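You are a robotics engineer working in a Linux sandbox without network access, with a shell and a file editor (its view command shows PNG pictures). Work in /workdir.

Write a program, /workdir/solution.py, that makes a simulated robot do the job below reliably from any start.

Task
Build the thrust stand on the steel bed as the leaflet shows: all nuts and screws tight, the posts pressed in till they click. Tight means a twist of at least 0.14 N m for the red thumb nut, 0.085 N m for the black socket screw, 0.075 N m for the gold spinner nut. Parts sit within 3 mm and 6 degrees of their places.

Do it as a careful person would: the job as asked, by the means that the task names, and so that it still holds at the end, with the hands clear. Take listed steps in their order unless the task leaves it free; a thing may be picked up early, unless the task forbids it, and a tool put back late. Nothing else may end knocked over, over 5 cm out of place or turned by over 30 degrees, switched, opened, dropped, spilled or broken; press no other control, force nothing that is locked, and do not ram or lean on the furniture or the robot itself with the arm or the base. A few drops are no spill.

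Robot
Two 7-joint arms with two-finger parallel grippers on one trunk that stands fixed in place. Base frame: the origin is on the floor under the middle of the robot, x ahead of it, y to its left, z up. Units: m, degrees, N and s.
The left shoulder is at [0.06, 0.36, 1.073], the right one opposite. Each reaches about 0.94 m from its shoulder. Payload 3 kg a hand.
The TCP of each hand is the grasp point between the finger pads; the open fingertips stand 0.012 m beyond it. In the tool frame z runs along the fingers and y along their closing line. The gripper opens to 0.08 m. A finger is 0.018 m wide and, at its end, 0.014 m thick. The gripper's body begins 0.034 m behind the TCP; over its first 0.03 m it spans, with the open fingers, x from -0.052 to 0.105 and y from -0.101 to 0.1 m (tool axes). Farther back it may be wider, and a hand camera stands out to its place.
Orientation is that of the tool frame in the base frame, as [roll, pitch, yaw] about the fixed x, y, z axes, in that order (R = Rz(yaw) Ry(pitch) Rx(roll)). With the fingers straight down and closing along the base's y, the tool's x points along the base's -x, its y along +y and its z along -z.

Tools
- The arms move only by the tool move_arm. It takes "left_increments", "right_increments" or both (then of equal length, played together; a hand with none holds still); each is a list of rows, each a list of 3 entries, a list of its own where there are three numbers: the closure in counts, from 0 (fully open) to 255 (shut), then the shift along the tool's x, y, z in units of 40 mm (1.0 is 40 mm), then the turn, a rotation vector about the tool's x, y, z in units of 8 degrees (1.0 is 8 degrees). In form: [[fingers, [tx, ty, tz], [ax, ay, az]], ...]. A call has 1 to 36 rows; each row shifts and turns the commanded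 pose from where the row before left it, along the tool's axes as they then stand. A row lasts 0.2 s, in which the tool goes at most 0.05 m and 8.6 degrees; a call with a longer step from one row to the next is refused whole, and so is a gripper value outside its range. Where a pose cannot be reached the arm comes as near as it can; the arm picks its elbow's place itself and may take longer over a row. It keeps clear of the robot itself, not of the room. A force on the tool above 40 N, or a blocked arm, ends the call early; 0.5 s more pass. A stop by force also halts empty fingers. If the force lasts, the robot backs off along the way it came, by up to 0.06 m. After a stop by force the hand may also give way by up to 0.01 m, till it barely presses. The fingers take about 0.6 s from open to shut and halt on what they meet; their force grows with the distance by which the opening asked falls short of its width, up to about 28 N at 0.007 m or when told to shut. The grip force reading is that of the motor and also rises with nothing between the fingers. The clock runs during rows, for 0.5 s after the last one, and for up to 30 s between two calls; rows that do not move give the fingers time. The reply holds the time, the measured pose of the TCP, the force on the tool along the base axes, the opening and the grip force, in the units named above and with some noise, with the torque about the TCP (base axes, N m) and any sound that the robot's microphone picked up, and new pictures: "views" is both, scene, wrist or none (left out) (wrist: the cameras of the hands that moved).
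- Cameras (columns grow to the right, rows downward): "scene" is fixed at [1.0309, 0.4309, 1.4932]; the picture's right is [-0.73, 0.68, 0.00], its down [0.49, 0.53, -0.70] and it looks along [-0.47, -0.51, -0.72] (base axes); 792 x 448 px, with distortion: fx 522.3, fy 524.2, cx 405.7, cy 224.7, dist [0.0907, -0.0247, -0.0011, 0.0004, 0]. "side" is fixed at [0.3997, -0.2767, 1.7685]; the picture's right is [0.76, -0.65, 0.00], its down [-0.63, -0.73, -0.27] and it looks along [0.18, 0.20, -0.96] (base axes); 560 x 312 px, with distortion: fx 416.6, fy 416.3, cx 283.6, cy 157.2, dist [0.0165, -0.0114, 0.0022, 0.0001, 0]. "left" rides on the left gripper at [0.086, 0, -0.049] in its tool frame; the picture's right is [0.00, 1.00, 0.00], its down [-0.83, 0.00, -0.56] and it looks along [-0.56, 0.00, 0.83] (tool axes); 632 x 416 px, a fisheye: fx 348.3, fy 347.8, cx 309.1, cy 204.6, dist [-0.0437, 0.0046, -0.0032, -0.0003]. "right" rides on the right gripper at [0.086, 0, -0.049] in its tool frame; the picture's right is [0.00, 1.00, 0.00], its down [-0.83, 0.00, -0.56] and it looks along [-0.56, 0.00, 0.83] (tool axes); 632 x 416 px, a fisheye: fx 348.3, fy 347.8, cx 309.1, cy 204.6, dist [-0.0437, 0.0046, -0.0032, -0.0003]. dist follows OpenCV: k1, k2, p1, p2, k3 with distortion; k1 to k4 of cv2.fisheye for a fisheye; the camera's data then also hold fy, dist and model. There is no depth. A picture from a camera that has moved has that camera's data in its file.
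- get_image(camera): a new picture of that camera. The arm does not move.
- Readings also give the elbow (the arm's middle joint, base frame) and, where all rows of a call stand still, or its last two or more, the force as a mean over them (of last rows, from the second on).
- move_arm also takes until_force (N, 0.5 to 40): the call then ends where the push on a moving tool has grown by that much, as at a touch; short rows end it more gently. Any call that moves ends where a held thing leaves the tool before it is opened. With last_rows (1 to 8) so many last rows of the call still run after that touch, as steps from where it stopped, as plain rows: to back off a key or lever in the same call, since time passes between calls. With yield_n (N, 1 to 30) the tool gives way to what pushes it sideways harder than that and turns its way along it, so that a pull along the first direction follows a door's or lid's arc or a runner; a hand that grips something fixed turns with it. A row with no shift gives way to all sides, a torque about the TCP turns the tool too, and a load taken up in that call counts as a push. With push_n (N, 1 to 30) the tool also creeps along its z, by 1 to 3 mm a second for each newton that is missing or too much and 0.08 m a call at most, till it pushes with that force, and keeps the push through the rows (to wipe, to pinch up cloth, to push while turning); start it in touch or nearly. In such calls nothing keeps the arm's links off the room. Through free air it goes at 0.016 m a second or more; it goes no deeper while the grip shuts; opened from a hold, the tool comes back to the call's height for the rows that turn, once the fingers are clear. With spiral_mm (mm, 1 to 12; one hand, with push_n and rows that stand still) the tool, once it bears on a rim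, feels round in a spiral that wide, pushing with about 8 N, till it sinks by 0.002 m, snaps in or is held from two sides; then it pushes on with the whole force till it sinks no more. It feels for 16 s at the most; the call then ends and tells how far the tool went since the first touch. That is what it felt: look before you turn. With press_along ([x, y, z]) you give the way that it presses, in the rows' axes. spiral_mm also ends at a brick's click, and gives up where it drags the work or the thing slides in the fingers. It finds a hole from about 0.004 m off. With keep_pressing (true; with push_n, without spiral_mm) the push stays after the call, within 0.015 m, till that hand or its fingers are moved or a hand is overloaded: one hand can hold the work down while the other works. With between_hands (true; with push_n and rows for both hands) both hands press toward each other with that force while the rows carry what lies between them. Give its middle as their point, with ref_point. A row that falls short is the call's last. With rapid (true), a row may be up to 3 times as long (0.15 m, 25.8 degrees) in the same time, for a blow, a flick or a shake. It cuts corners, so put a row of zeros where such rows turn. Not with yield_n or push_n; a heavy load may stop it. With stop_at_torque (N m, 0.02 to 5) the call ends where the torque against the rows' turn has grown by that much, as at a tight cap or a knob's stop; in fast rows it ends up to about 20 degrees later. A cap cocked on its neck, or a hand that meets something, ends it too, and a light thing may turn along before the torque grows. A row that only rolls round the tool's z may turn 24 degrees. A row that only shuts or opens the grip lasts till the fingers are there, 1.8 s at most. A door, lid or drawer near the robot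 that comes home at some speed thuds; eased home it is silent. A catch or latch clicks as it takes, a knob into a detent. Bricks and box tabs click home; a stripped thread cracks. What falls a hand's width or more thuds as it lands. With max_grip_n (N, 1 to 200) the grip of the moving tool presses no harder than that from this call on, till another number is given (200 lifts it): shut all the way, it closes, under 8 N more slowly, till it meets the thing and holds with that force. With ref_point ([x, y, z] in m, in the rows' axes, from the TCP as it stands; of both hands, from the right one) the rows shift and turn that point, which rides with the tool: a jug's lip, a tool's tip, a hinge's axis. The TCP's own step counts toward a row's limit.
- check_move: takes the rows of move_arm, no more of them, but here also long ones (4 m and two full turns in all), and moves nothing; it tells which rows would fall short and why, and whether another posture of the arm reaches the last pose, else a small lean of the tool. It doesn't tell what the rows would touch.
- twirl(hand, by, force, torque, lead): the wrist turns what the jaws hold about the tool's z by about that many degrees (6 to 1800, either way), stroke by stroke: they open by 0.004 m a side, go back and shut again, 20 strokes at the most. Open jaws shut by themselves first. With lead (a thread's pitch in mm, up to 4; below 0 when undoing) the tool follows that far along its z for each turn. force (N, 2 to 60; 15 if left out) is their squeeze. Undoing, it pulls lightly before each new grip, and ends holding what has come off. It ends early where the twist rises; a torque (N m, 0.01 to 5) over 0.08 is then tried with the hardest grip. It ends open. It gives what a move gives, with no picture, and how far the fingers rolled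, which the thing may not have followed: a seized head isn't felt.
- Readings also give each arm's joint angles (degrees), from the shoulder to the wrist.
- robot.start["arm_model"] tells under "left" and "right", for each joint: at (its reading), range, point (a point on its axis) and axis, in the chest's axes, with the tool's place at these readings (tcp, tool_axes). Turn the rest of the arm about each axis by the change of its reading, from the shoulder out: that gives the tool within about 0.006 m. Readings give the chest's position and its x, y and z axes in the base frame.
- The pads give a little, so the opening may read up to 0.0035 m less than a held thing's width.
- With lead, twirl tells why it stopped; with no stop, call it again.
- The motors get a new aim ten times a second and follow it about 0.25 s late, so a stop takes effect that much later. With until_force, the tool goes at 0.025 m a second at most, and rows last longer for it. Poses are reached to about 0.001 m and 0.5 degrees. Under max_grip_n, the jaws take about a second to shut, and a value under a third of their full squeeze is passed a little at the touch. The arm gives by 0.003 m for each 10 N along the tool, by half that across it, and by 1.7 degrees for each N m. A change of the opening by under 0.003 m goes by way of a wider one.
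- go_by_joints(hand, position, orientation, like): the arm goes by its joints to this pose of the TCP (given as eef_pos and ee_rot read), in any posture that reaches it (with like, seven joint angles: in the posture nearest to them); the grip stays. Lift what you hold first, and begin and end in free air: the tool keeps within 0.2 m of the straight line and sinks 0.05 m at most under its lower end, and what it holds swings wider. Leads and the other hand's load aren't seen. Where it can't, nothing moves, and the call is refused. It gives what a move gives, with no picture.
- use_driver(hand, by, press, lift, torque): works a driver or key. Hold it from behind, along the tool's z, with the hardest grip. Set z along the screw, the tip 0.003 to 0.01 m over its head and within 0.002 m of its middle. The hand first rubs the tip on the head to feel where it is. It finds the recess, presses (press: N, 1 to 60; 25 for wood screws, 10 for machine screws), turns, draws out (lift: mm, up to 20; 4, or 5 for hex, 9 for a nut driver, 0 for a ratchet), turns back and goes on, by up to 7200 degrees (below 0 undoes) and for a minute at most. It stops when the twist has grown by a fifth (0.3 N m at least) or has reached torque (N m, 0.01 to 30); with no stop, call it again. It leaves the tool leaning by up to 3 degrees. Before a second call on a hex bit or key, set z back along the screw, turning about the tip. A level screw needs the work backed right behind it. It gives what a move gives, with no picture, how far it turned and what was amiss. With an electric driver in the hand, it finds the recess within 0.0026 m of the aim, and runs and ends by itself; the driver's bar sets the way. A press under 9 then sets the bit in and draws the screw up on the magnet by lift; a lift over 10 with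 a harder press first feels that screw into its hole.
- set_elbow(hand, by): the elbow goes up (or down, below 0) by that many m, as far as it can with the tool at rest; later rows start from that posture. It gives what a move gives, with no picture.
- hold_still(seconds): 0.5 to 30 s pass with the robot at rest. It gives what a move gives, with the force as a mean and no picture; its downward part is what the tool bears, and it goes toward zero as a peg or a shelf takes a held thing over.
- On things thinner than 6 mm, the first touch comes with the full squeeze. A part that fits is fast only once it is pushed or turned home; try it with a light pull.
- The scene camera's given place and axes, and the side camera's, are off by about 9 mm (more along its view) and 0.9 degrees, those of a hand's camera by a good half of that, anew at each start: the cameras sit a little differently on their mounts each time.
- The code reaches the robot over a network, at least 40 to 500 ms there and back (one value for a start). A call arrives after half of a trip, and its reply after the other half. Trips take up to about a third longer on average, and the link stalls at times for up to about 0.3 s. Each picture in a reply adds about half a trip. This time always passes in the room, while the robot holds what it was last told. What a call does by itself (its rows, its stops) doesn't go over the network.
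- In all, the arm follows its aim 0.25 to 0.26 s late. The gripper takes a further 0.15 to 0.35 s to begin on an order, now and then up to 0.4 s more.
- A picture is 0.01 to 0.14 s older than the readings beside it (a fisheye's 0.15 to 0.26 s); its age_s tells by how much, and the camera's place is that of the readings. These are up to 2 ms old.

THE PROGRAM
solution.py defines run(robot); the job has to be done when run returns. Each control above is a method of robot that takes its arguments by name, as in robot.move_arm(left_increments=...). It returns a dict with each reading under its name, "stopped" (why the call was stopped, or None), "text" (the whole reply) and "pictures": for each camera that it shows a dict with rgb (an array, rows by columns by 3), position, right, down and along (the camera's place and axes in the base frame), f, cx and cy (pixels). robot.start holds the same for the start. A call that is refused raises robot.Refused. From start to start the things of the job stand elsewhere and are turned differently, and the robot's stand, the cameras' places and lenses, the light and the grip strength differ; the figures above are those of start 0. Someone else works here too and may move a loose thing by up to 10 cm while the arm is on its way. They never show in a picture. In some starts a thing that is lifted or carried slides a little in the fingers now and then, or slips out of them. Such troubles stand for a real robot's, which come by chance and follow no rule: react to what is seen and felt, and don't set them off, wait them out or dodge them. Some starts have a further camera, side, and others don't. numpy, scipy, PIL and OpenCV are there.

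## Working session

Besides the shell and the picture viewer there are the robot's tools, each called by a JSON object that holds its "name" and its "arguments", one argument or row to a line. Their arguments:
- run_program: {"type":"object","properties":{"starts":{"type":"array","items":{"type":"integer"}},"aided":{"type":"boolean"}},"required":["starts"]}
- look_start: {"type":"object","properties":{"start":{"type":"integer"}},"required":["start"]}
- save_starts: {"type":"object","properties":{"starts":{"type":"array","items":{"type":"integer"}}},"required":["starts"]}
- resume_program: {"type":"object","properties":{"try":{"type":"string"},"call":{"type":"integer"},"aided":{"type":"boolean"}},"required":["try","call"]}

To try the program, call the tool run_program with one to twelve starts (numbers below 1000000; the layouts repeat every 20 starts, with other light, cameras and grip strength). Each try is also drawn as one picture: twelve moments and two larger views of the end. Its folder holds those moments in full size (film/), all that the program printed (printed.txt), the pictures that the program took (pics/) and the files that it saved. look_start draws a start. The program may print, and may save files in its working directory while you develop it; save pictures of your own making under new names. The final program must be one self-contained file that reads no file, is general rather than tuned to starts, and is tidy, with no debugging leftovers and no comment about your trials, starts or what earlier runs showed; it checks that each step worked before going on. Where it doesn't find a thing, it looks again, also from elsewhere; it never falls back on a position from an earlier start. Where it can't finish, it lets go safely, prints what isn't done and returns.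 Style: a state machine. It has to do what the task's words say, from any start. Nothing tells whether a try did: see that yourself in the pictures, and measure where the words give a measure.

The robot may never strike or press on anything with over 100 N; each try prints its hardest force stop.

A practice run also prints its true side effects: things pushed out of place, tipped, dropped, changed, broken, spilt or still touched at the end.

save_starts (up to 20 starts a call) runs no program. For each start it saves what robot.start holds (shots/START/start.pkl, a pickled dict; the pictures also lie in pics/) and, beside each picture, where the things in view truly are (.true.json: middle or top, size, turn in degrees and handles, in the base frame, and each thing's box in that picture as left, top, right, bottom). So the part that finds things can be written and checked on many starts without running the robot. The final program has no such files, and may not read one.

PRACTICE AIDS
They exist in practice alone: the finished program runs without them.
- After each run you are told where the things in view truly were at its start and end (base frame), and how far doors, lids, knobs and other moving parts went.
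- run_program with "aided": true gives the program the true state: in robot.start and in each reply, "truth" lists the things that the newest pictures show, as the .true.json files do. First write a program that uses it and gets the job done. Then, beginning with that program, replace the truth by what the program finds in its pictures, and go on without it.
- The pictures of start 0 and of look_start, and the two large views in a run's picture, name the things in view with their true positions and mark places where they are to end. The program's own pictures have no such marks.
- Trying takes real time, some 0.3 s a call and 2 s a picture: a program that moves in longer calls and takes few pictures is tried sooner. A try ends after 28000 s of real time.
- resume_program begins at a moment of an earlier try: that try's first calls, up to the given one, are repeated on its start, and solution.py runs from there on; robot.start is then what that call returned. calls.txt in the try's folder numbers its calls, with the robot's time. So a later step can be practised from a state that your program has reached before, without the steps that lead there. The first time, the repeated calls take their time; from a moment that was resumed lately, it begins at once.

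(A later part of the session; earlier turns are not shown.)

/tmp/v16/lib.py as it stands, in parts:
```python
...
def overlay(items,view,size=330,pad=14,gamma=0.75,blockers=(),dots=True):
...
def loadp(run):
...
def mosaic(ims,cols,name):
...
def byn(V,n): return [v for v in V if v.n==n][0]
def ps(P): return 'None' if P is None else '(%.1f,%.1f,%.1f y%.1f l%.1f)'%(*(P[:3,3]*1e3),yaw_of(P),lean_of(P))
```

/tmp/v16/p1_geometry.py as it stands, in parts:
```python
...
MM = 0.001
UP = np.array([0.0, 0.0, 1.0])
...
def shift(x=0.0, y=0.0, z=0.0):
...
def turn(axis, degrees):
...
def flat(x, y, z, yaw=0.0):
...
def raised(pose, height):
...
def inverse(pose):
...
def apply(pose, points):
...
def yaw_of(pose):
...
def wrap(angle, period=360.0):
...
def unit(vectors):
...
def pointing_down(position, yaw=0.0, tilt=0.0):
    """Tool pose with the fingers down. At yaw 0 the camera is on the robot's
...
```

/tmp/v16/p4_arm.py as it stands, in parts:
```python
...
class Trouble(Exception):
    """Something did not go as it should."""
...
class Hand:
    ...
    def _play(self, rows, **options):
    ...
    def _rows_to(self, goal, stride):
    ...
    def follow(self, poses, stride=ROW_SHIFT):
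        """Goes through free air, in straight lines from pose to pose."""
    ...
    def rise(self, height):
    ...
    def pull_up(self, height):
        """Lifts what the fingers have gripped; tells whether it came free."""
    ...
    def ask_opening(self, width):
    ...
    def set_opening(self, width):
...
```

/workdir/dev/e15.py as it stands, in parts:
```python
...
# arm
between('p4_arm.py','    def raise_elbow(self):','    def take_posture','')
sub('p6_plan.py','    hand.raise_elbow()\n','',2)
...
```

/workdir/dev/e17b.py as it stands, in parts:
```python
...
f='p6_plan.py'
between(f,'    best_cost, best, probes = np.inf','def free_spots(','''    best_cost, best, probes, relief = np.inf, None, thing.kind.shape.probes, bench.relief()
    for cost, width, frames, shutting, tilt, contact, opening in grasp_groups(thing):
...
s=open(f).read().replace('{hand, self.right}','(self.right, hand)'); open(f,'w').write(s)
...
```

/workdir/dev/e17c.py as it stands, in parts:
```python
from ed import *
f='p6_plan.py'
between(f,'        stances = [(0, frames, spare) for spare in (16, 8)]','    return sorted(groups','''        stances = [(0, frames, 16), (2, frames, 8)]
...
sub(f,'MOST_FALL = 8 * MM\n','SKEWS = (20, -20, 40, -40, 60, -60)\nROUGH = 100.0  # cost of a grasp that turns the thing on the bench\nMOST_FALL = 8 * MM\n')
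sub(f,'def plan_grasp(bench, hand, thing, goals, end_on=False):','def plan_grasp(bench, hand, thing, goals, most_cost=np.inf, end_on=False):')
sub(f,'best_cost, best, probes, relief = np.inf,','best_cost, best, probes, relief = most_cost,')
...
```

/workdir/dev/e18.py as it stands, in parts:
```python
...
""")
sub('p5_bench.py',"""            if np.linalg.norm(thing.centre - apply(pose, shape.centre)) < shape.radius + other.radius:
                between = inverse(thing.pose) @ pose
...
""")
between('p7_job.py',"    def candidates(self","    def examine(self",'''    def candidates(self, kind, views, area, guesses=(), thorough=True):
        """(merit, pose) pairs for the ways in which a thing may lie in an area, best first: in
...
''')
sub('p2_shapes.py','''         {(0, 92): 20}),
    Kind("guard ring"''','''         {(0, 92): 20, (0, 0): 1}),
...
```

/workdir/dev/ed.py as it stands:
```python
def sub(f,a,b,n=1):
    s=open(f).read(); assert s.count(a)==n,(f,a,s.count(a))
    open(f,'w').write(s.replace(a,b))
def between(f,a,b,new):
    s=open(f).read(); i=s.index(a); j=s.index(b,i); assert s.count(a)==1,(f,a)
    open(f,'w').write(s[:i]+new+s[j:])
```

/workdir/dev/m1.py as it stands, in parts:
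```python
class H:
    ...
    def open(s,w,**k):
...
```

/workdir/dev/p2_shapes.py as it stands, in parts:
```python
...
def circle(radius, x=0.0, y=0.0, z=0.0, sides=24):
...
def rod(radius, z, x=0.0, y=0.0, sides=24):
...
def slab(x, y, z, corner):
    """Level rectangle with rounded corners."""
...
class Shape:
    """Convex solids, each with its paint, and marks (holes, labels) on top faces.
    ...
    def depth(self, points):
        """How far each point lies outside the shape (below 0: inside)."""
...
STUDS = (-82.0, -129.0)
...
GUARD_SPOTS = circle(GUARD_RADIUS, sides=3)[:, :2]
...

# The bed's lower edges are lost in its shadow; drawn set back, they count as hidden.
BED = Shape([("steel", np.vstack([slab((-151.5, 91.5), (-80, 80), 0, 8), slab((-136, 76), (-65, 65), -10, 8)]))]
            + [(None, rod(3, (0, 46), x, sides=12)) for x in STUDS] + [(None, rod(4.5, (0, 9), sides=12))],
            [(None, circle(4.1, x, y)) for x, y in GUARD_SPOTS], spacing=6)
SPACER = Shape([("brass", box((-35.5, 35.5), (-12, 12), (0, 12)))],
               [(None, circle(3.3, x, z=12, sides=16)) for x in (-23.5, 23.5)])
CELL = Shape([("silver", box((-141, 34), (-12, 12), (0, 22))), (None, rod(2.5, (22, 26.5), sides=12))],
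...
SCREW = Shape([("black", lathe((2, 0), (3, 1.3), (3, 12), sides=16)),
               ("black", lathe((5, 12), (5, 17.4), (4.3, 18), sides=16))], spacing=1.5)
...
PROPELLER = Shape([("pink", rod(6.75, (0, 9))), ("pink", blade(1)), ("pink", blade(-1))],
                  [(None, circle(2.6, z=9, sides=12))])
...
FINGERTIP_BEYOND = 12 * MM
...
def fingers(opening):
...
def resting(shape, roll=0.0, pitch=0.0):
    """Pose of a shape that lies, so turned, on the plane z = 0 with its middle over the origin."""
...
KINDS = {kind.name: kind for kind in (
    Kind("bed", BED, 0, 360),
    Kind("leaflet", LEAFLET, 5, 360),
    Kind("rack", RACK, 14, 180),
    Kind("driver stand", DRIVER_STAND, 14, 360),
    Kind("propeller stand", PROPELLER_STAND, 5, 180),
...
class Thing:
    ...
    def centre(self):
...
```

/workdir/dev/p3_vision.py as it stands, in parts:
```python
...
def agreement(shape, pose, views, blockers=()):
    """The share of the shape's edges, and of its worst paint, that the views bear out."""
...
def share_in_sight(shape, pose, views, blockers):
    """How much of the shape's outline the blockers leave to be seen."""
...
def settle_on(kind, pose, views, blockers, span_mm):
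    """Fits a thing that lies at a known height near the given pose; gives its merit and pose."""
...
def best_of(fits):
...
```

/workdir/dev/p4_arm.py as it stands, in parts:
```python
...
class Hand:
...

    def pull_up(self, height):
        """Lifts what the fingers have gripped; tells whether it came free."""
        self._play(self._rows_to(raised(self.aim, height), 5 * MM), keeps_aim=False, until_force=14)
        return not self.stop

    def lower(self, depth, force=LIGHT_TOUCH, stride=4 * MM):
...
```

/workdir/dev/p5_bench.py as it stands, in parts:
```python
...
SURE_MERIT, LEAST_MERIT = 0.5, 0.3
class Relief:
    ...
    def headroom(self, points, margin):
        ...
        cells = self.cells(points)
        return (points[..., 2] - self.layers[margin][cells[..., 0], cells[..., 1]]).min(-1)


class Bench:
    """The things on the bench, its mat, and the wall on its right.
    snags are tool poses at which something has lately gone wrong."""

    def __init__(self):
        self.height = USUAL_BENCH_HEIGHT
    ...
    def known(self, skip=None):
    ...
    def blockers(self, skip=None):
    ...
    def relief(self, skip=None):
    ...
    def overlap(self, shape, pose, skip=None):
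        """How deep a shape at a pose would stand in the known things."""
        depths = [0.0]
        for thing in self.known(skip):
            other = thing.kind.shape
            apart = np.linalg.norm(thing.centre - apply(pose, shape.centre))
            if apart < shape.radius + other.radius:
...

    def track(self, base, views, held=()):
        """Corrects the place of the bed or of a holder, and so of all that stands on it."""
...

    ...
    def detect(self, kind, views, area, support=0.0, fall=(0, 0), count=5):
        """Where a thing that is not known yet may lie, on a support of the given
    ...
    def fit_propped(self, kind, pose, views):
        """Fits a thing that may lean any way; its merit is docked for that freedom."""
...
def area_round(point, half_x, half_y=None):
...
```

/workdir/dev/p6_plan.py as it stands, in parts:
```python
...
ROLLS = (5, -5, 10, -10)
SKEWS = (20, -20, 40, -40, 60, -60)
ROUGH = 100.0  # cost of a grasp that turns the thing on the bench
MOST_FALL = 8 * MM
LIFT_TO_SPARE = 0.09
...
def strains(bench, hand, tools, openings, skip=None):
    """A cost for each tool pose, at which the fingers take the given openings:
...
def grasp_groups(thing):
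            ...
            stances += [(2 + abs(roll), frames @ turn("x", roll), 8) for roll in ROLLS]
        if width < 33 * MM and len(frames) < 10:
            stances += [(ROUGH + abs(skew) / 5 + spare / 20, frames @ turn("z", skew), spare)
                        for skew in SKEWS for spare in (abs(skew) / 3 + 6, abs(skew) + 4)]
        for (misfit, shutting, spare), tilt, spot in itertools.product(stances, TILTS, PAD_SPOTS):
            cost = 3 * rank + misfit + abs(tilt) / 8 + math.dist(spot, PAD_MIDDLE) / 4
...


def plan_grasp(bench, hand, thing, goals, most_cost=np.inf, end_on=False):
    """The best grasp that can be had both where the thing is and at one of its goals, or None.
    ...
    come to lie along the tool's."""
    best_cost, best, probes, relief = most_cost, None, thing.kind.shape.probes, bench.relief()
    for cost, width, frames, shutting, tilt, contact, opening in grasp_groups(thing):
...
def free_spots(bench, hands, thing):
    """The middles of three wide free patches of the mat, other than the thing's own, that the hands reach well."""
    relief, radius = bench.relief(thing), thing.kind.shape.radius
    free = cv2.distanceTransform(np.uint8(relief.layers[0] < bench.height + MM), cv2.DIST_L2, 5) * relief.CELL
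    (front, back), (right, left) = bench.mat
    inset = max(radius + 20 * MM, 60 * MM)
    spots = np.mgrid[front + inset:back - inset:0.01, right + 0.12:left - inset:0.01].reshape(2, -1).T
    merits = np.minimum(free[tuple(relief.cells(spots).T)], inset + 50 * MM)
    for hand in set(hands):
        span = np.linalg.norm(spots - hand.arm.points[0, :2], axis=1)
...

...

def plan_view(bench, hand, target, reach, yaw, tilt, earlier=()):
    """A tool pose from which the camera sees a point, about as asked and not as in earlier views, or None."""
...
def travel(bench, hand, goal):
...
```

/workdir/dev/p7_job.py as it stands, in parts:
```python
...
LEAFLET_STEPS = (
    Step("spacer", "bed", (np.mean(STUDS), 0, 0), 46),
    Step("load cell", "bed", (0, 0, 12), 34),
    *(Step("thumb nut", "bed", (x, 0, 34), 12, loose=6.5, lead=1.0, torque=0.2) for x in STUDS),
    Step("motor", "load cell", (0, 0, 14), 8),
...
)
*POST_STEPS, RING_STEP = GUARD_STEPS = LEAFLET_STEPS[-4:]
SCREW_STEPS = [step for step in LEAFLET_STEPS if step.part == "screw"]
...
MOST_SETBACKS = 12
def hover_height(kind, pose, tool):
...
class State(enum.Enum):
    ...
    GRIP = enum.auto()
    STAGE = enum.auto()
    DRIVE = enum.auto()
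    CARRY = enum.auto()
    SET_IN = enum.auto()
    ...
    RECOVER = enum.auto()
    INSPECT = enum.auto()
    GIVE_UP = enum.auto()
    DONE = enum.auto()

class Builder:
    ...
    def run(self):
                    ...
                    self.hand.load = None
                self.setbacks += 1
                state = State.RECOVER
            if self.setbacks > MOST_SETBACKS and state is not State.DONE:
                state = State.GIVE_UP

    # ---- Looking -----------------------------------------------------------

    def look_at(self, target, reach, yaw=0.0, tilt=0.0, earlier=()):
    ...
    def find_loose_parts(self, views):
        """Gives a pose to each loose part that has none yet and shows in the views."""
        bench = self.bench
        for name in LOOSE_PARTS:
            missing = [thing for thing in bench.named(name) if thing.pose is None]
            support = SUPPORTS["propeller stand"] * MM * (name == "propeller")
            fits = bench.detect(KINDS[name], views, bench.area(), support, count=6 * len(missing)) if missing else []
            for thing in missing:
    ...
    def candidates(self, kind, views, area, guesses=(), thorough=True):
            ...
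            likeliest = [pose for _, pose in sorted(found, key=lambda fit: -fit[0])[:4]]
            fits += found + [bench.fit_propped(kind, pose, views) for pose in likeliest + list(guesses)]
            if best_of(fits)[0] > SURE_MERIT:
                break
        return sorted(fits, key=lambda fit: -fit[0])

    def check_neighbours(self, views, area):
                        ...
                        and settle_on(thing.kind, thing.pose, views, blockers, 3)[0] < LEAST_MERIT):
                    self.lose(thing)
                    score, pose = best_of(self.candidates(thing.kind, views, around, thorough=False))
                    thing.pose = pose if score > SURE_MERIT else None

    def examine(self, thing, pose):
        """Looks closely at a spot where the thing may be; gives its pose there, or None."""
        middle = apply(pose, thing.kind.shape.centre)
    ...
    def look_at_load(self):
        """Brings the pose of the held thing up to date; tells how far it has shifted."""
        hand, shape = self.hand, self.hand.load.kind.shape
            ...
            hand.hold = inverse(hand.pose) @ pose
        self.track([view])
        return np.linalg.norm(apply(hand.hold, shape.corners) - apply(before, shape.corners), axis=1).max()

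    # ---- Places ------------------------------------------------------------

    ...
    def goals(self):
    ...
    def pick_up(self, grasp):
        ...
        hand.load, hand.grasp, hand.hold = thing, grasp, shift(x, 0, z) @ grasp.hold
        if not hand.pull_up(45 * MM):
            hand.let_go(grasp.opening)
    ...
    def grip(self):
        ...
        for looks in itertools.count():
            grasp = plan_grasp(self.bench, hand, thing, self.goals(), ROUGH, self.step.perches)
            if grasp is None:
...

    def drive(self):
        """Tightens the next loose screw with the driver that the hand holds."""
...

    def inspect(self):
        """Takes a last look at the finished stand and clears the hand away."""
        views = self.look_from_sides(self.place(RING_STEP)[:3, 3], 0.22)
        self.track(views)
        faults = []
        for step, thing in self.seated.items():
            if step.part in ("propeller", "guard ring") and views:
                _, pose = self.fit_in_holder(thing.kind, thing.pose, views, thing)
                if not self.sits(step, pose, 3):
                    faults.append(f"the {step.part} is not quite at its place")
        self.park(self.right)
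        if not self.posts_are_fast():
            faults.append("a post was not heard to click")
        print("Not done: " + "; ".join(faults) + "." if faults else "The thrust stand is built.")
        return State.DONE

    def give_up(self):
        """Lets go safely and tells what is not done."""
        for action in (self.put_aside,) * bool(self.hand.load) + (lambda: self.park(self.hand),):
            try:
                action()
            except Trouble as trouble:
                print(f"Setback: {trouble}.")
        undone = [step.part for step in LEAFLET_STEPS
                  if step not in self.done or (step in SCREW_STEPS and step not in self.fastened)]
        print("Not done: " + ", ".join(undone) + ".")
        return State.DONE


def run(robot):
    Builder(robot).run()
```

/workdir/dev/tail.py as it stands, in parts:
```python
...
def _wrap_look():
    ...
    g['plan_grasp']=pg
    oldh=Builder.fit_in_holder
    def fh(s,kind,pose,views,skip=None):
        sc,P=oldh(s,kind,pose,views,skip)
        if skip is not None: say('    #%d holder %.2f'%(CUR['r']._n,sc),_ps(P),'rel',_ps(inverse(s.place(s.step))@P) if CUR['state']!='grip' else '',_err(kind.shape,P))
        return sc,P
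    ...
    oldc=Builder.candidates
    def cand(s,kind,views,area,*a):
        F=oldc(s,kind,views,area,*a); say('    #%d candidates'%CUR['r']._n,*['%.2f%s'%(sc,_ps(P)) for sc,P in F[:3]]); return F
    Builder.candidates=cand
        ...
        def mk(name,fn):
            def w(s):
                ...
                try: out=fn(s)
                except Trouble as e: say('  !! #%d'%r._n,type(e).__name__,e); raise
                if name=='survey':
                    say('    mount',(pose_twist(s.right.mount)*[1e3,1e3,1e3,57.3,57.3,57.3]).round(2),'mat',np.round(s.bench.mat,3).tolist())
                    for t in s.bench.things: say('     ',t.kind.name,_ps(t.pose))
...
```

```bash
cd /workdir/dev; cat > e18b.py <<'E'
from ed import *
# ---- overlap
sub('p2_shapes.py','''# The bed's lower edges are lost in its shadow; drawn set back, they count as hidden.
BED = Shape([("steel", np.vstack([slab((-151.5, 91.5), (-80, 80), 0, 8), slab((-136, 76), (-65, 65), -10, 8)]))]
            + [(None, rod(3, (0, 46), x, sides=12)) for x in STUDS] + [(None, rod(4.5, (0, 9), sides=12))],
            [(None, circle(4.1, x, y)) for x, y in GUARD_SPOTS], spacing=6)
''','''# The bed's lower edges are lost in its shadow; drawn set back, they count as hidden.
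PLATE = "steel", np.vstack([slab((-151.5, 91.5), (-80, 80), 0, 8), slab((-136, 76), (-65, 65), -10, 8)])
BED = Shape([PLATE, (None, rod(4.5, (0, 9), sides=12))] + [(None, rod(3, (0, 46), x, sides=12)) for x in STUDS],
            [(None, circle(4.1, x, y)) for x, y in GUARD_SPOTS], spacing=6)
BED_WITHOUT_STUDS = Shape([PLATE], spacing=6)
''')
sub('p5_bench.py','''        """How deep a shape at a pose would stand in the known things."""
        depths = [0.0]
        for thing in self.known(skip):
            other = thing.kind.shape
''','''        """How deep a shape at a pose would stand in the bench or the known things.
        The bed's studs don't count, as they may pass through its holes."""
        depths = [0.0, apply(pose, shape.corners)[:, 2].min() - self.height]
        for thing in self.known(skip):
            other = BED_WITHOUT_STUDS if thing.kind.shape is BED else thing.kind.shape
''')
sub('p5_bench.py','''    def track(self, base''','''    def gaps(self, points, skip=None):
        """How far each row of points stays from the known things."""
        gaps = [thing.kind.shape.depth(apply(inverse(thing.pose), points.reshape(-1, 3))) for thing in self.known(skip)]
        return np.min(gaps, 0).reshape(points.shape[:-1]).min(-1)

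    def track(self, base''')
sub('p5_bench.py','''        return (points[..., 2] - self.layers[margin][cells[..., 0], cells[..., 1]]).min(-1)
''','''        return (points[..., 2] - self.layers[margin][cells[..., 0], cells[..., 1]]).min(-1)

    def room_round(self, spots, height):
        """How far each spot lies from anything that stands higher than a height."""
        room = cv2.distanceTransform(np.uint8(self.layers[self.TIGHT] < height), cv2.DIST_L2, 5) * self.CELL
        cells = self.cells(spots)
        return room[cells[..., 0], cells[..., 1]]
''')
sub('p6_plan.py','''    relief, radius = bench.relief(thing), thing.kind.shape.radius
    free = cv2.distanceTransform(np.uint8(relief.layers[0] < bench.height + MM), cv2.DIST_L2, 5) * relief.CELL
    (front, back), (right, left) = bench.mat
    inset = max(radius + 20 * MM, 60 * MM)
''','''    (front, back), (right, left) = bench.mat
    inset = max(thing.kind.shape.radius + 20 * MM, 60 * MM)
''')
sub('p6_plan.py','''    merits = np.minimum(free[tuple(relief.cells(spots).T)], inset + 50 * MM)
''','''    merits = np.minimum(bench.relief(thing).room_round(spots, bench.height + MM), inset + 50 * MM)
''')
# ---- no skewed grasps
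sub('p6_plan.py','''SKEWS = (20, -20, 40, -40, 60, -60)
ROUGH = 100.0  # cost of a grasp that turns the thing on the bench
''','''SHOVES = np.arange(0, 101, 10) * MM
''')
sub('p6_plan.py','''        if width < 33 * MM and len(frames) < 10:
            stances += [(ROUGH + abs(skew) / 5 + spare / 20, frames @ turn("z", skew), spare)
                        for skew in SKEWS for spare in (abs(skew) / 3 + 6, abs(skew) + 4)]
''','')
sub('p6_plan.py','def plan_grasp(bench, hand, thing, goals, most_cost=np.inf, end_on=False):','def plan_grasp(bench, hand, thing, goals, end_on=False):')
sub('p6_plan.py','best_cost, best, probes, relief = most_cost, None,','best_cost, best, probes, relief = np.inf, None,')
sub('p7_job.py','self.goals(), ROUGH, self.step.perches)','self.goals(), self.step.perches)')
sub('p6_plan.py','''def plan_view(bench''','''def plan_shove(bench, hand, thing):
    """The first and last tool pose of a level push with the shut fingers that takes a thing into the open, or None."""
    shape, ways = thing.kind.shape, circle(1)
    body = apply(thing.pose, shape.cloud)
    bottom, top = body[:, 2].min(), body[:, 2].max()
    probes = body[body[:, 2] > bottom + 2 * MM][::len(body) // 120 + 1]
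    gaps = np.array([bench.gaps(probes + SHOVES[:, None, None] * way, thing) for way in ways])
    blocked = np.maximum.accumulate(gaps < np.minimum(gaps[:, :1], MM) - 0.5 * MM, 1)
    ends = thing.centre + SHOVES[:, None] * ways[:, None]
    (front, back), (right, left) = bench.mat
    astray = np.linalg.norm(ends[..., :2] - ends[..., :2].clip((front + 0.05, right + 0.1), (back - 0.05, left)), axis=-1)
    room = np.minimum(bench.relief(thing).room_round(ends, bottom + 3 * MM), shape.radius / 2 + 35 * MM)
    gains = np.where(blocked | (SHOVES < 20 * MM), -np.inf, (room - astray - SHOVES / 6) / (4 * MM))
    strokes, costs = [], []
    for index, way in enumerate(ways):
        along, aside = ((body - thing.centre) @ np.array([way, np.cross(UP, way)]).T).T
        stances = itertools.product(range(0, 360, 90), (0, 7 * MM, -7 * MM), {2.5 * MM, max(2.5 * MM, top - bottom - 6 * MM)})
        for yaw, offset, height in stances if np.isfinite(gains[index].max()) else ():
            behind = along[np.abs(aside - offset) < 17 * MM].min() - (19 if yaw % 180 else 14) * MM
            spot = thing.centre + behind * way + offset * np.cross(UP, way)
            start = pointing_down((*spot[:2], bottom + height + FINGERTIP_BEYOND), math.degrees(math.atan2(*way[1::-1])) + yaw)
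            strokes.append([shift(*(length * way)) @ start for length in SHOVES + 5 * MM * (SHOVES > 0)])
            costs.append(abs(offset) / (7 * MM) + height / (8 * MM) - gains[index])
    if not strokes:
        return None
    strokes, costs = np.array(strokes), np.array(costs)
    costs += strains(bench, hand, strokes[:, 0], 0)[:, None]
    hopeful = np.flip(np.maximum.accumulate(np.isfinite(costs)[:, ::-1], 1), 1)
    passing = np.full(costs.shape, np.inf)
    passing[hopeful] = strains(bench, hand, strokes[hopeful], 0, thing)
    costs += np.maximum.accumulate(passing, 1)
    best = np.unravel_index(costs.argmin(), costs.shape)
    return (strokes[best[0], 0], strokes[best]) if np.isfinite(costs[best]) else None


def plan_view(bench''')
# ---- the hand
sub('p4_arm.py','''    def pull_up(self, height):
        """Lifts what the fingers have gripped; tells whether it came free."""
        self._play(self._rows_to(raised(self.aim, height), 5 * MM), keeps_aim=False, until_force=14)
        return not self.stop
''','''    def ease_to(self, goal, most_force):
        """Goes slowly in a straight line, unless that takes too much force; tells whether it got there."""
        self._play(self._rows_to(goal, 5 * MM), keeps_aim=False, until_force=most_force)
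        return not self.stop
''')
sub('p7_job.py','if not hand.pull_up(45 * MM):','if not hand.ease_to(raised(hand.aim, 45 * MM), 14):')
# ---- states
sub('p7_job.py','''    STAGE = enum.auto()
''','''    STAGE = enum.auto()
    SHOVE = enum.auto()
''')
sub('p7_job.py','''    INSPECT = enum.auto()
''','''    INSPECT = enum.auto()
    ALIGN = enum.auto()
''')
sub('p7_job.py','''        else:
            self.lose(thing)
            self.setbacks += 2
            raise Trouble(f"no hand can get at the {self.step.part}")
        self.setbacks += 1
''','''        else:
            return State.SHOVE
        self.setbacks += 1
''')
sub('p7_job.py','''    def drive(self):''','''    def shove(self):
        """Pushes a part that no hand can grip where it lies into the open."""
        hand, thing = self.hand, self.thing
        stroke = plan_shove(self.bench, hand, thing)
        self.setbacks += 1.5
        if stroke is None:
            self.lose(thing)
            raise Trouble(f"no hand can get at the {self.step.part}")
        start, end = stroke
        height = hover_height(thing.kind, thing.pose, start)
        hand.ask_opening(0)
        travel(self.bench, hand, raised(start, height))
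        self.lose(thing)
        if not self.come_down_to(start):
            raise self.snag(start, f"the fingers met something behind the {self.step.part}")
        hand.ease_to(end, 6)
        gone = (hand.pose - start)[:3, 3] * (1, 1, 0)
        thing.last_pose = shift(*gone) @ thing.last_pose
        self.bench.snags.append(start)
        hand.follow([shift(*(-3 * MM * unit(gone))) @ hand.aim])
        hand.rise(height)
        return State.RECOVER

    def drive(self):''')
between('p7_job.py','    def inspect(self):','    def give_up(self):','''    def inspect(self):
        """Takes a last look at the finished stand and clears the hand away."""
        views = self.look_from_sides(self.place(RING_STEP)[:3, 3], 0.22)
        self.track(views)
        if abs(self.propeller_swing(views)) > 3 and self.setbacks < MOST_SETBACKS - 2:
            return State.ALIGN
        ring = self.seated[RING_STEP]
        if views:
            _, ring.pose = self.fit_in_holder(ring.kind, ring.pose, views, ring)
        faults = [f"the {step.part} is not quite at its place" for step in (PROPELLER_STEP, RING_STEP)
                  if not self.sits(step, self.seated[step].pose, 3)]
        if not self.posts_are_fast():
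            faults.append("a post was not heard to click")
        self.park(self.right)
        print("Not done: " + "; ".join(faults) + "." if faults else "The thrust stand is built.")
        return State.DONE

    def align(self):
        """Swings the propeller back into line, with a blade between the fingers."""
        hand, propeller, opening = self.hand, self.seated[PROPELLER_STEP], 26 * MM
        hub, swing = shift(*propeller.pose[:3, 3]), self.propeller_swing([])
        tools = [propeller.pose @ turn("z", side) @ pointing_down((36 * MM, -MM, 10 * MM), yaw)
                 for side in (0, 180) for yaw in (0, 180)]
        arcs = np.array([[hub @ turn("z", angle) @ inverse(hub) @ tool for angle in np.linspace(0, -swing, 12)]
                         for tool in tools])
        costs = strains(self.bench, hand, arcs.reshape(-1, 4, 4), opening, propeller).reshape(len(arcs), -1).max(1)
        self.setbacks += 3
        if not np.isfinite(costs.min()):
            raise Trouble("the fingers can't get at the propeller")
        arc = arcs[costs.argmin()]
        hand.ask_opening(opening)
        travel(self.bench, hand, raised(arc[0], 60 * MM))
        if not self.come_down_to(arc[0]):
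            raise Trouble("the fingers met something on their way to the propeller")
        hand.set_opening(16 * MM)
        hand.follow(arc[1:])
        hand.set_opening(opening)
        hand.rise(60 * MM)
        return State.INSPECT

''')
sub('p7_job.py','''    def examine(self, thing, pose):''','''    def propeller_swing(self, views):
        """By how many degrees the propeller has swung out of line on its shaft; the views bring that up to date."""
        propeller, place = self.seated[PROPELLER_STEP], self.place(PROPELLER_STEP)
        score, pose = best_of([self.fit_in_holder(propeller.kind, place @ turn("z", yaw), views, propeller)
                               for yaw in range(0, 180, 10) if views])
        if score > LEAST_MERIT:
            propeller.pose = pose
        return wrap(yaw_of(inverse(place) @ propeller.pose), 180)

    def examine(self, thing, pose):''')
sub('p7_job.py','''        bench = self.bench
        for thing in bench.known():
            if thing.kind.name in LOOSE_PARTS and thing not in''','''        bench = self.bench
        if PROPELLER_STEP in self.seated:
            self.propeller_swing(views)
        for thing in bench.known():
            if thing.kind.name in LOOSE_PARTS and thing not in''')
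sub('p7_job.py','''*POST_STEPS, RING_STEP = GUARD''','''PROPELLER_STEP = next(step for step in LEAFLET_STEPS if step.part == "propeller")
*POST_STEPS, RING_STEP = GUARD''')
sub('p7_job.py','''        self.track([view])
        return np.linalg.norm(apply(hand.hold''','''        self.track([view])
        if score < LEAST_MERIT / 2:
            return np.inf
        return np.linalg.norm(apply(hand.hold''')
sub('p7_job.py','''tells how far it has shifted."""''','''tells how far it has shifted, as far as is known."""''')
sub('p7_job.py','''                self.setbacks += 1
                state = State.RECOVER
''','''                self.setbacks += 1
                state = State.RECOVER
            except Exception as fault:
                print(f"Fault: {fault!r}.")
                self.setbacks += 4
                state = State.DONE if state is State.GIVE_UP else State.RECOVER
''')
sub('tail.py',"""                except Trouble as e: say('  !! #%d'%r._n,type(e).__name__,e); raise
""","""                except Trouble as e: say('  !! #%d'%r._n,type(e).__name__,e); raise
                except Exception: say('  !! FAULT',_tb.format_exc()); raise
""")
sub('tail.py',"""    def cand(s,kind,views,area,*a):
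        F=oldc(s,kind,views,area,*a);""","""    def cand(s,kind,views,area,*a,**k):
        F=oldc(s,kind,views,area,*a,**k);""")
sub('tail.py',"if skip is not None: say(","if skip is not None and _sys._getframe(1).f_code.co_name!='propeller_swing': say(")
sub('tail.py',"""    oldh=Builder.fit_in_holder
""","""    oldv=g['plan_shove']
    def pv(*a):
        S=oldv(*a); say('    shove',S and (_ps(S[0]@turn('y',180)),_ps(S[1]@turn('y',180)))); return S
    g['plan_shove']=pv
    oldw=Builder.propeller_swing
    def sw(s,views):
        a=oldw(s,views); say('    swing %.1f'%a,_err(PROPELLER,s.seated[PROPELLER_STEP].pose)); return a
    Builder.propeller_swing=sw
    oldh=Builder.fit_in_holder
""")
E
python3 e18b.py; grep -n "ROUGH\|SKEWS\|pull_up" *.py | grep -v "^e1\|^old" | cut -c1-120; cat t60.py; cat p1_geometry.py | sed -n 20,88p
```

```text
t60.py:58:        G=plan_grasp(b.bench,b.right,th,b.goals(),ROUGH,end_on=b.step.perches)
t9.py:12:        G=plan_grasp(b.bench,b.right,th,b.goals(),ROUGH,end_on=st.perches)
# random drops, planned offline with true poses:  t60.py seed count [part ...]
from world import *
import sys
def at_step(s,k):
    b=world(s)
    for st in LEAFLET_STEPS[:k]:
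        spare=[t for t in b.bench.named(st.part) if t not in b.seated.values()]
        if spare:
            spare[0].pose=b.place(st)
            if st.part!='driver': b.seated[st]=spare[0]
        b.done.add(st)
    b.step=LEAFLET_STEPS[k]
    spare=[t for t in b.bench.named(b.step.part) if t not in b.seated.values()]
    b.thing=spare[0] if spare else None
    return b
def drop(b,R):
    th=b.thing; W=b.bench; kind=th.kind; sh=kind.shape; bed=W.named('bed')[0]
    a,z=th.centre[:2],b.place(b.step)[:2,3]
    if kind.name=='driver': z=b.place(SCREW_STEPS[0])[:2,3]
    rests=[r for r in kind.rests if not (kind.name=='load cell' and r[1]) and not (kind.name=='screw' and r==(0,0))]
    rest=rests[R.integers(len(rests))]
    if kind.name in('screw','thumb nut','spinner nut') and R.random()<.5: rest=rests[0] if kind.name=='screw' else rests[1]
    rolls=kind.period==0 and 60<rest[1]<120
    def onbed(p):
        l=apply(inverse(bed.pose),(*p,0)); return -.1515<l[0]<.0915 and abs(l[1])<.08
    def pose(p,yaw): return flat(*p,W.height+0.01*onbed(p)+1e-4,yaw)@resting(sh,*rest)
    def ok(P):
        c=apply(P,sh.corners); (x0,x1),(y0,y1)=W.mat
        l=apply(inverse(bed.pose),c); under=((l[:,0]>-.1515)&(l[:,0]<.0915)&(abs(l[:,1])<.08)&(l[:,2]<0)).any()
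        return not under and W.overlap(sh,P,th)<0.05*MM and W.wall_gap(c)>0 and x0<c[:,0].min() and c[:,0].max()<x1
    for i in range(500):
        p=a+(z-a)*R.random()+R.normal(0,0.05 if rolls else 0.03,2); yaw=R.uniform(0,360)
        if not ok(pose(p,yaw)): continue
        touch=False
        if R.random()<(.6 if rolls else .2):
            d=unit(R.normal(size=2))*MM
            if rolls: d=turn('z',yaw+90*R.choice((-1,1)))[:2,0]*MM
            for j in range(80):
                if not ok(pose(p+d,yaw)) or onbed(p+d)>onbed(p): touch=True; break
                p=p+d
        th.pose=pose(p,yaw); return rest,bool(onbed(p)),touch
    return None
def settle(kind,P,W):
    L=kind.leans_from_rests(P[2,:3]); ok=[i for i,m in enumerate(kind.rests.values()) if L[i]<m]
    rest=list(kind.rests)[ok[0]]; up=resting(kind.shape,*rest)[2,:3]
    up=max([turn('z',y)[:3,:3]@up for y in np.arange(0,360,kind.period or 1)],key=lambda u:u@P[2,:3])
    Rr=Rotation.align_vectors([UP],[P[:3,:3]@up])[0].as_matrix(); c=apply(P,kind.shape.centre)
    Q=np.eye(4); Q[:3,:3]=Rr@P[:3,:3]; Q[:3,3]=c-Q[:3,:3]@kind.shape.centre
    Q[2,3]+=W.height-apply(Q,kind.shape.corners)[:,2].min()
    return rest,L[ok[0]],Q
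def best_goal(b,hand,G,goals):
    P,c=goals(G.hold[None]); P,c=P.reshape(-1,4,4),c.ravel()
    i=easiest(b.bench,hand,P@inverse(G.hold),(G.width,G.opening),c,b.thing); return P[i]
def tl(P,G): return round(np.degrees(np.arcsin((P@inverse(G.hold)@turn('y',180))[2,0])))
def play(b):
    out=[]; th=b.thing
    for n in range(5):
        G=plan_grasp(b.bench,b.right,th,b.goals(),ROUGH,end_on=b.step.perches)
        if G: out.append('GO %s>%d'%(gs(G,th),tl(best_goal(b,b.right,G,b.goals()),G))); return True,out
        for h in (b.right,b.left):
            goals=set_downs(b.bench,(b.right,h),th); G=plan_grasp(b.bench,h,th,goals)
            if G: break
            if b.driver_is_in_the_way():
                b.bench.named('driver')[0].pose=b.place(DRIVER_ASIDE); out.append('DETOUR'); break
        if G is None:
            if out and out[-1]=='DETOUR' and out.count('DETOUR')==1 and h is b.right: continue
            out.append('NO GRASP'); return False,out
        P=best_goal(b,h,G,goals); rest,lean,Q=settle(th.kind,P,b.bench)
        out.append('%s%s>%d=%s~%d f%d'%('LEFT '*(h is b.left),gs(G,th),tl(P,G),rest,lean,(apply(P,th.kind.shape.corners)[:,2].min()-b.bench.height)*1e3)); th.pose=Q
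    return False,out
def case(n,parts=()):
    R=np.random.default_rng(n); s=int(R.integers(20))
    k=int(R.choice([i for i,st in enumerate(LEAFLET_STEPS) if not parts or st.part.split()[0] in parts]))
    import io,contextlib
    with contextlib.redirect_stdout(io.StringIO()): b=at_step(s,k)
    if b.thing is None: return None
    d=drop(b,R)
    return None if d is None else (b,s,k,d)
if __name__=='__main__':
  for n in (range(int(sys.argv[1]),int(sys.argv[1])+int(sys.argv[2])) if ',' not in sys.argv[1] else map(int,sys.argv[1].strip(',').split(','))):
    c=case(n,sys.argv[3:])
    if c is None: continue
    b,s,k,d=c; rel=(b.thing.centre-b.bench.named('bed')[0].centre)*1e3
    t0=time.time(); ok,out=play(b)
    print(n,'ok ' if ok else 'BAD','L%d'%s,b.step.part[:6],d[0],'bed'*d[1],'touch'*d[2],'(%d,%d)'%tuple(rel[:2]),'::',' | '.join(out),'%.0fs'%(time.time()-t0),flush=True)
UP = np.array([0.0, 0.0, 1.0])


# --------------------------------------------------------------------------
# Poses (4 x 4 matrices)
# --------------------------------------------------------------------------

def shift(x=0.0, y=0.0, z=0.0):
    pose = np.eye(4)
    pose[:3, 3] = x, y, z
    return pose


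def turn(axis, degrees):
    pose = np.eye(4)
    pose[:3, :3] = Rotation.from_euler(axis, degrees, degrees=True).as_matrix()
    return pose


def flat(x, y, z, yaw=0.0):
    return shift(x, y, z) @ turn("z", yaw)


def raised(pose, height):
    return shift(z=height) @ pose


def inverse(pose):
    return np.linalg.inv(pose)


def apply(pose, points):
    return np.asarray(points, float) @ pose[:3, :3].T + pose[:3, 3]


def apply_each(poses, points):
    return points @ poses[:, :3, :3].transpose(0, 2, 1) + poses[:, None, :3, 3]


def yaw_of(pose):
    return math.degrees(math.atan2(pose[1, 0], pose[0, 0]))


def lean_of(pose):
    """Angle between the pose's z axis and straight up."""
    return math.degrees(math.acos(np.clip(pose[2, 2], -1, 1)))


def wrap(angle, period=360.0):
    return (angle + period / 2) % period - period / 2


def angle_between(a, b):
    return math.degrees(Rotation.from_matrix(a[:3, :3].T @ b[:3, :3]).magnitude())


def distance(a, b):
    return float(np.linalg.norm(a[:3, 3] - b[:3, 3]))


def unit(vectors):
    vectors = np.asarray(vectors, float)
    return vectors / (np.linalg.norm(vectors, axis=-1, keepdims=True) + 1e-12)


def pointing_down(position, yaw=0.0, tilt=0.0):
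    """Tool pose with the fingers down. At yaw 0 the camera is on the robot's
    side; a positive tilt, about the closing line, lowers the camera."""
    return flat(*position, yaw) @ turn("y", 180.0 - tilt)
```

```bash
cd /workdir/dev; python3 - <<'E'
from ed import *
sub('t9.py','ROUGH,','')
sub('t60.py','ROUGH,','')
sub('t60.py',"            out.append('NO GRASP'); return False,out\n","""            S=plan_shove(b.bench,b.right,th)
            if S is None: out.append('NO GRASP'); return False,out
            d=(S[1]-S[0])[:3,3]; out.append('SHOVE(%d,%d)'%tuple(d[:2]*1e3)); th.pose=shift(*(d-5*MM*unit(d)))@th.pose
            continue
""")
E
(timeout 400 python3 t71.py 66 63 67 > /tmp/a.txt 2>&1; timeout 300 python3 t60.py 300 40 propeller thumb spinner spacer > /tmp/c.txt 2>&1 ) &  timeout 500 python3 t60.py 200 45 screw post > /tmp/b.txt 2>&1; wait; cat /tmp/a.txt; wc -l /tmp/b.txt /tmp/c.txt; grep "SHOVE\|BAD\|Error\|line" /tmp/b.txt /tmp/c.txt | cut -c12-230
```

```text
== 66 load cell [0.638, -0.123, 0.794] -88.0 18 [74, 78]
  near 97s 0.65(636.0,-75.0,817.5 y91.6 l161.1)[639, -122, 789] 0.52(629.2,-173.3,773.1 y-88.4 l79.5)[641, -123, 792]
  close 4s 0.69(636.2,-75.2,818.7 y91.7 l161.8)[0.87 0.4 ] 0.24(638.4,-174.8,789.2 y-89.5 l2.6)[0.24 0.55]
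== 63 load cell [0.688, -0.173, 0.795] -91.0 12 [122, 124]
  near 92s 0.59(689.0,-130.8,812.0 y89.4 l167.9)[688, -180, 788] 0.59(687.9,-235.4,790.1 y-90.6 l167.9)[688, -180, 788]
  close 6s 0.50(688.6,-131.3,812.5 y89.2 l168.2)[0.66 0.4 ] 0.34(685.2,-225.3,776.5 y-93.1 l2.6)[0.34 0.51]
== 67 screw [0.522, -0.283, 0.749] -133.0 180 [372, 374]
  near 17s 0.40(599.9,-154.7,783.2 y-0.0 l0.0)[600, -155, 792] 0.35(600.1,-154.7,784.0 y-0.2 l1.5)[600, -154, 793]
  45 /tmp/b.txt
  40 /tmp/c.txt
  85 total
221 BAD L7 post (0, 92) bed touch (-22,67) :: NO GRASP 3s
230 BAD L11 screw (0, 180) bed touch (-15,-42) :: NO GRASP 20s
237 ok  L15 post (0, 92) bed  (26,63) :: SHOVE(-6,24) | t-10 w75+5 c(0,9.5)>-5=(0, 92)~1 f0 | GO t25 w13+16 c(6.5,9.5)>-67 8s
300 BAD L0 propel (90, 0)   (2,-149) :: SHOVE(-6,-24) | SHOVE(-24,6) | DETOUR | SHOVE(-21,12) | SHOVE(21,-12) 3s
301 BAD L4 thumb  (0, 90)  touch (-123,227) :: NO GRASP 2s
302 BAD L16 propel (90, 0) bed  (51,-70) :: SHOVE(43,11) | SHOVE(-6,24) | SHOVE(6,24) | SHOVE(-6,-24) | SHOVE(6,24) 8s
305 BAD L6 propel (90, 0) bed touch (13,-121) :: SHOVE(-12,-21) | SHOVE(17,-17) | SHOVE(6,24) | SHOVE(-25,0) | SHOVE(12,-21) 10s
308 BAD L12 propel (90, 0) bed  (11,-90) :: SHOVE(-38,-38) | SHOVE(21,-12) | SHOVE(12,-21) | SHOVE(-12,21) | SHOVE(12,-21) 9s
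317 BAD L4 spinne (0, 92)  touch (-92,15) :: SHOVE(0,-24) | SHOVE(0,-24) | SHOVE(0,-24) | SHOVE(0,-104) | t-30 w16+8 c(0,9.5)>-30=(0, 92)~0 f0 9s
318 BAD L2 spinne (0, 92) bed touch (-18,17) :: NO GRASP 2s
319 ok  L18 thumb  (0, 90)   (-68,239) :: SHOVE(0,105) | GO r5 t0 w20+8 c(-6.5,9.5)>-90 7s
320 BAD L5 spinne (0, 92) bed  (-29,-66) :: NO GRASP 2s
321 BAD L7 propel (0, 0) bed  (-13,-44) :: NO GRASP 2s
```

```bash
cd /workdir/dev; python3 - <<'E'
from ed import *
between('p6_plan.py','def plan_shove(','def plan_view(','''def shove_gains(bench, thing, ways):
    """How much nearer to the open a thing gets (ways, lengths) if it is pushed; -inf if it is blocked."""
    body = apply(thing.pose, thing.kind.shape.cloud)
    bottom = body[:, 2].min()
    probes = body[body[:, 2] > bottom + 2 * MM][::len(body) // 120 + 1]
    gaps = np.array([bench.gaps(probes + SHOVES[:, None, None] * way, thing) for way in ways])
    blocked = np.maximum.accumulate(gaps < np.minimum(gaps[:, :1], MM) - 0.5 * MM, 1)
    ends = (thing.centre + SHOVES[:, None] * ways[:, None])[..., :2]
    (front, back), (right, left) = bench.mat
    astray = np.linalg.norm(ends - ends.clip((front + 0.05, right + 0.1), (back - 0.05, left)), axis=-1)
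    room = np.minimum(bench.relief(thing).room_round(ends, bottom + 3 * MM), thing.kind.shape.radius / 2 + 35 * MM)
    return np.where(blocked | (SHOVES < 20 * MM), -np.inf, (room - astray - SHOVES / 8) / (4 * MM))


def plan_shove(bench, hand, thing):
    """The first and last tool pose of a level push with the shut fingers that takes a thing into the open, or None."""
    body, ways = apply(thing.pose, thing.kind.shape.cloud), circle(1)
    heights = {body[:, 2].min() + 2.5 * MM, max(body[:, 2].min() + 2.5 * MM, body[:, 2].max() - 6 * MM)}
    strokes, costs = [], []
    for way, gains in zip(ways, shove_gains(bench, thing, ways)):
        course = flat(*thing.centre[:2], 0, math.degrees(math.atan2(way[1], way[0])))
        along, aside, _ = apply(inverse(course), body).T
        stances = itertools.product(range(0, 360, 90), (0, 25, -25, -50), np.array((0, 7, -7, 12, -12)) * MM, heights)
        for yaw, tilt, offset, height in stances if np.isfinite(gains.max()) else ():
            tool = pointing_down((0, 0, 0), yaw, tilt)
            tips = apply(tool, fingers(0).corners[fingers(0).corners[:, 2] > -7 * MM])
            behind = along[np.abs(aside - offset) < 17 * MM].min() - 5 * MM - tips[:, 0].max()
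            start = course @ shift(behind, offset - tips[tips[:, 2].argsort()[:8], 1].mean(), height - tips[:, 2].min()) @ tool
            strokes.append([shift(*((length + 5 * MM * (length > 0)) * way)) @ start for length in SHOVES])
            costs.append(abs(offset) / (6 * MM) + abs(tilt) / 25 + (height - min(heights)) / (8 * MM) - gains)
    if not strokes:
        return None
    strokes, costs = np.array(strokes), np.array(costs)
    costs += strains(bench, hand, strokes[:, 0], 0)[:, None]
    needed = np.maximum.accumulate(np.isfinite(costs)[:, ::-1], 1)[:, ::-1]
    passing = np.full(costs.shape, np.inf)
    passing[needed] = strains(bench, hand, strokes[needed], 0, thing) if needed.any() else ()
    costs += np.maximum.accumulate(passing, 1)
    best = np.unravel_index(costs.argmin(), costs.shape)
    return (strokes[best[0], 0], strokes[best]) if np.isfinite(costs[best]) else None


''')
sub('p6_plan.py','SHOVES = np.arange(0, 101, 10) * MM','SHOVES = np.array([0, 10, 20, 30, 45, 60, 75, 90, 105, 120, 135]) * MM')
sub('p7_job.py','''            fits += found + [bench.fit_propped(kind, pose, views) for pose in likeliest + list(guesses)]
''','''            fits += found + [bench.fit_propped(kind, pose, views) for pose in likeliest + list(guesses)]
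            if fits:
                middle = best_of(fits)[1] @ shift(*shape.centre)
                fits += [bench.fit_propped(kind, middle @ turn(axis, 180) @ shift(*-shape.centre), views) for axis in "xyz"]
''')
sub('t60.py',"and not (kind.name=='screw' and r==(0,0))]","and not (kind.name in('screw','post') and r==(0,0)) and not (kind.name=='propeller' and r==(90,0))]")
E
cat > t72.py <<'E'
from t48 import *
V=loadp('019_start67'); views=[byn(V,372),byn(V,374)]; b=builder(views[-1],mat_of('019_start67')); k=KINDS['screw']
P=shift(.522,-.283,b.bench.height)@resting(SCREW,0,180)
print(b.bench.height,b.bench.overlap(SCREW,P)); sc,Q=settle_on(k,P,views,b.bench.blockers(),4); print(sc,ps(Q),agreement(SCREW,Q,views,b.bench.blockers()),share_in_sight(SCREW,Q,views,b.bench.blockers()))
for f in k.rests: print(f,['%.2f%s'%(s,ps(p)) for s,p in b.bench.detect(k,views,area_round((.54,-.26),.13),0,f,4)])
mosaic([overlay([(SCREW,Q)],v,size=300,pad=30) for v in views],2,'a.png')
E
(python3 t72.py; python3 t71.py 66 63) > /tmp/a.txt 2>&1 &  (python3 t60.py 221,230,237, screw post; python3 t60.py 301,317,318,319,320,321, propeller thumb spinner spacer)  > /tmp/b.txt 2>&1; wait; cat /tmp/a.txt /tmp/b.txt | cut -c1-250
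```

```text
0.739243107535237 -0.0
0.44212064966144277 (522.6,-283.5,757.2 y-180.0 l180.0) (np.float64(0.44212064966144277), 0.9958718419075012) 1.0
(0, 0) ['0.32(525.3,-283.3,739.2 y0.0 l0.0)', '0.32(520.2,-285.1,739.2 y-0.0 l0.0)', '0.22(489.7,-371.0,739.2 y0.0 l0.0)']
(0, 81) ['0.30(647.2,-266.6,742.3 y-180.0 l81.0)', '0.28(664.6,-265.2,742.3 y-179.4 l81.0)', '0.27(628.9,-267.3,742.3 y0.1 l81.0)', '0.25(650.3,-264.2,742.3 y11.3 l81.0)', '0.23(481.4,-380.6,742.3 y80.3 l81.0)', '0.19(484.4,-381.7,742.3 y-100.0 l81.0
(0, 180) ['0.29(499.2,-312.0,757.2 y-180.0 l180.0)', '0.23(488.0,-364.7,757.2 y-180.0 l180.0)', '0.15(487.6,-350.1,757.2 y-180.0 l180.0)', '0.08(488.2,-376.3,757.2 y180.0 l180.0)']
== 66 load cell [0.638, -0.123, 0.794] -88.0 18 [74, 78]
  near 99s 0.73(641.0,-170.1,764.1 y-88.4 l18.6)[638, -123, 793] 0.65(638.9,-176.8,784.7 y-88.4 l161.1)[639, -122, 789]
  close 5s 0.73(640.1,-170.1,764.9 y-88.3 l18.1)[0.81 0.77] 0.69(636.2,-75.2,818.7 y91.7 l161.8)[0.87 0.4 ]
== 63 load cell [0.688, -0.173, 0.795] -91.0 12 [122, 124]
  near 18s 0.74(687.9,-226.9,792.1 y-90.7 l167.9)[688, -172, 790] 0.74(689.1,-122.2,813.9 y89.3 l167.9)[688, -172, 790]
  close 10s 0.71(686.4,-222.7,771.3 y-90.8 l11.8)[0.79 0.76] 0.63(687.2,-227.1,792.8 y-90.8 l168.2)[0.81 0.4 ]
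221 ok  L7 post (0, 92) bed  (62,84) :: GO t30 w13+16 c(6.5,9.5)>-62 1s
230 ok  L11 post (0, 92) bed  (-73,94) :: GO t10 w13+16 c(-6.5,9.5)>-82 1s
237 ok  L15 post (0, 92)  touch (-23,200) :: t-25 w75+5 c(-6.5,9.5)>-5=(0, 92)~1 f0 | GO t-45 w13+16 c(-6.5,9.5)>47 6s
301 ok  L4 thumb  (0, 90)   (44,163) :: GO t-45 w20+16 c(-6.5,9.5)>45 3s
317 ok  L4 spinne (0, 92)  touch (-92,15) :: SHOVE(-32,-56) | t-40 w16+16 c(-4,8)>25=(0, 0)~26 f0 | GO t0 w16+16 c(0,4)>0 4s
318 BAD L2 spinne (0, 92) bed touch (-18,17) :: NO GRASP 2s
319 ok  L18 spacer (90, 0)   (-33,169) :: t0 w12+8 c(0,4)>0=(90, 0)~0 f0 | t15 w71+9 c(0,4)>-45=(0, 0)~29 f0 | GO t0 w24+16 c(0,9.5)>0 15s
320 ok  L5 spinne (0, 92) bed  (-29,-66) :: SHOVE(0,-65) | t25 w16+16 c(0,9.5)>-45=(0, 0)~21 f0 | GO t0 w16+16 c(0,7)>0 4s
321 ok  L7 thumb  (0, 90) bed touch (-22,71) :: SHOVE(0,95) | t0 w14+16 c(0,4)>0=(0, 90)~0 f0 | GO r5 t10 w20+8 c(-6.5,9.5)>-80 21s
```

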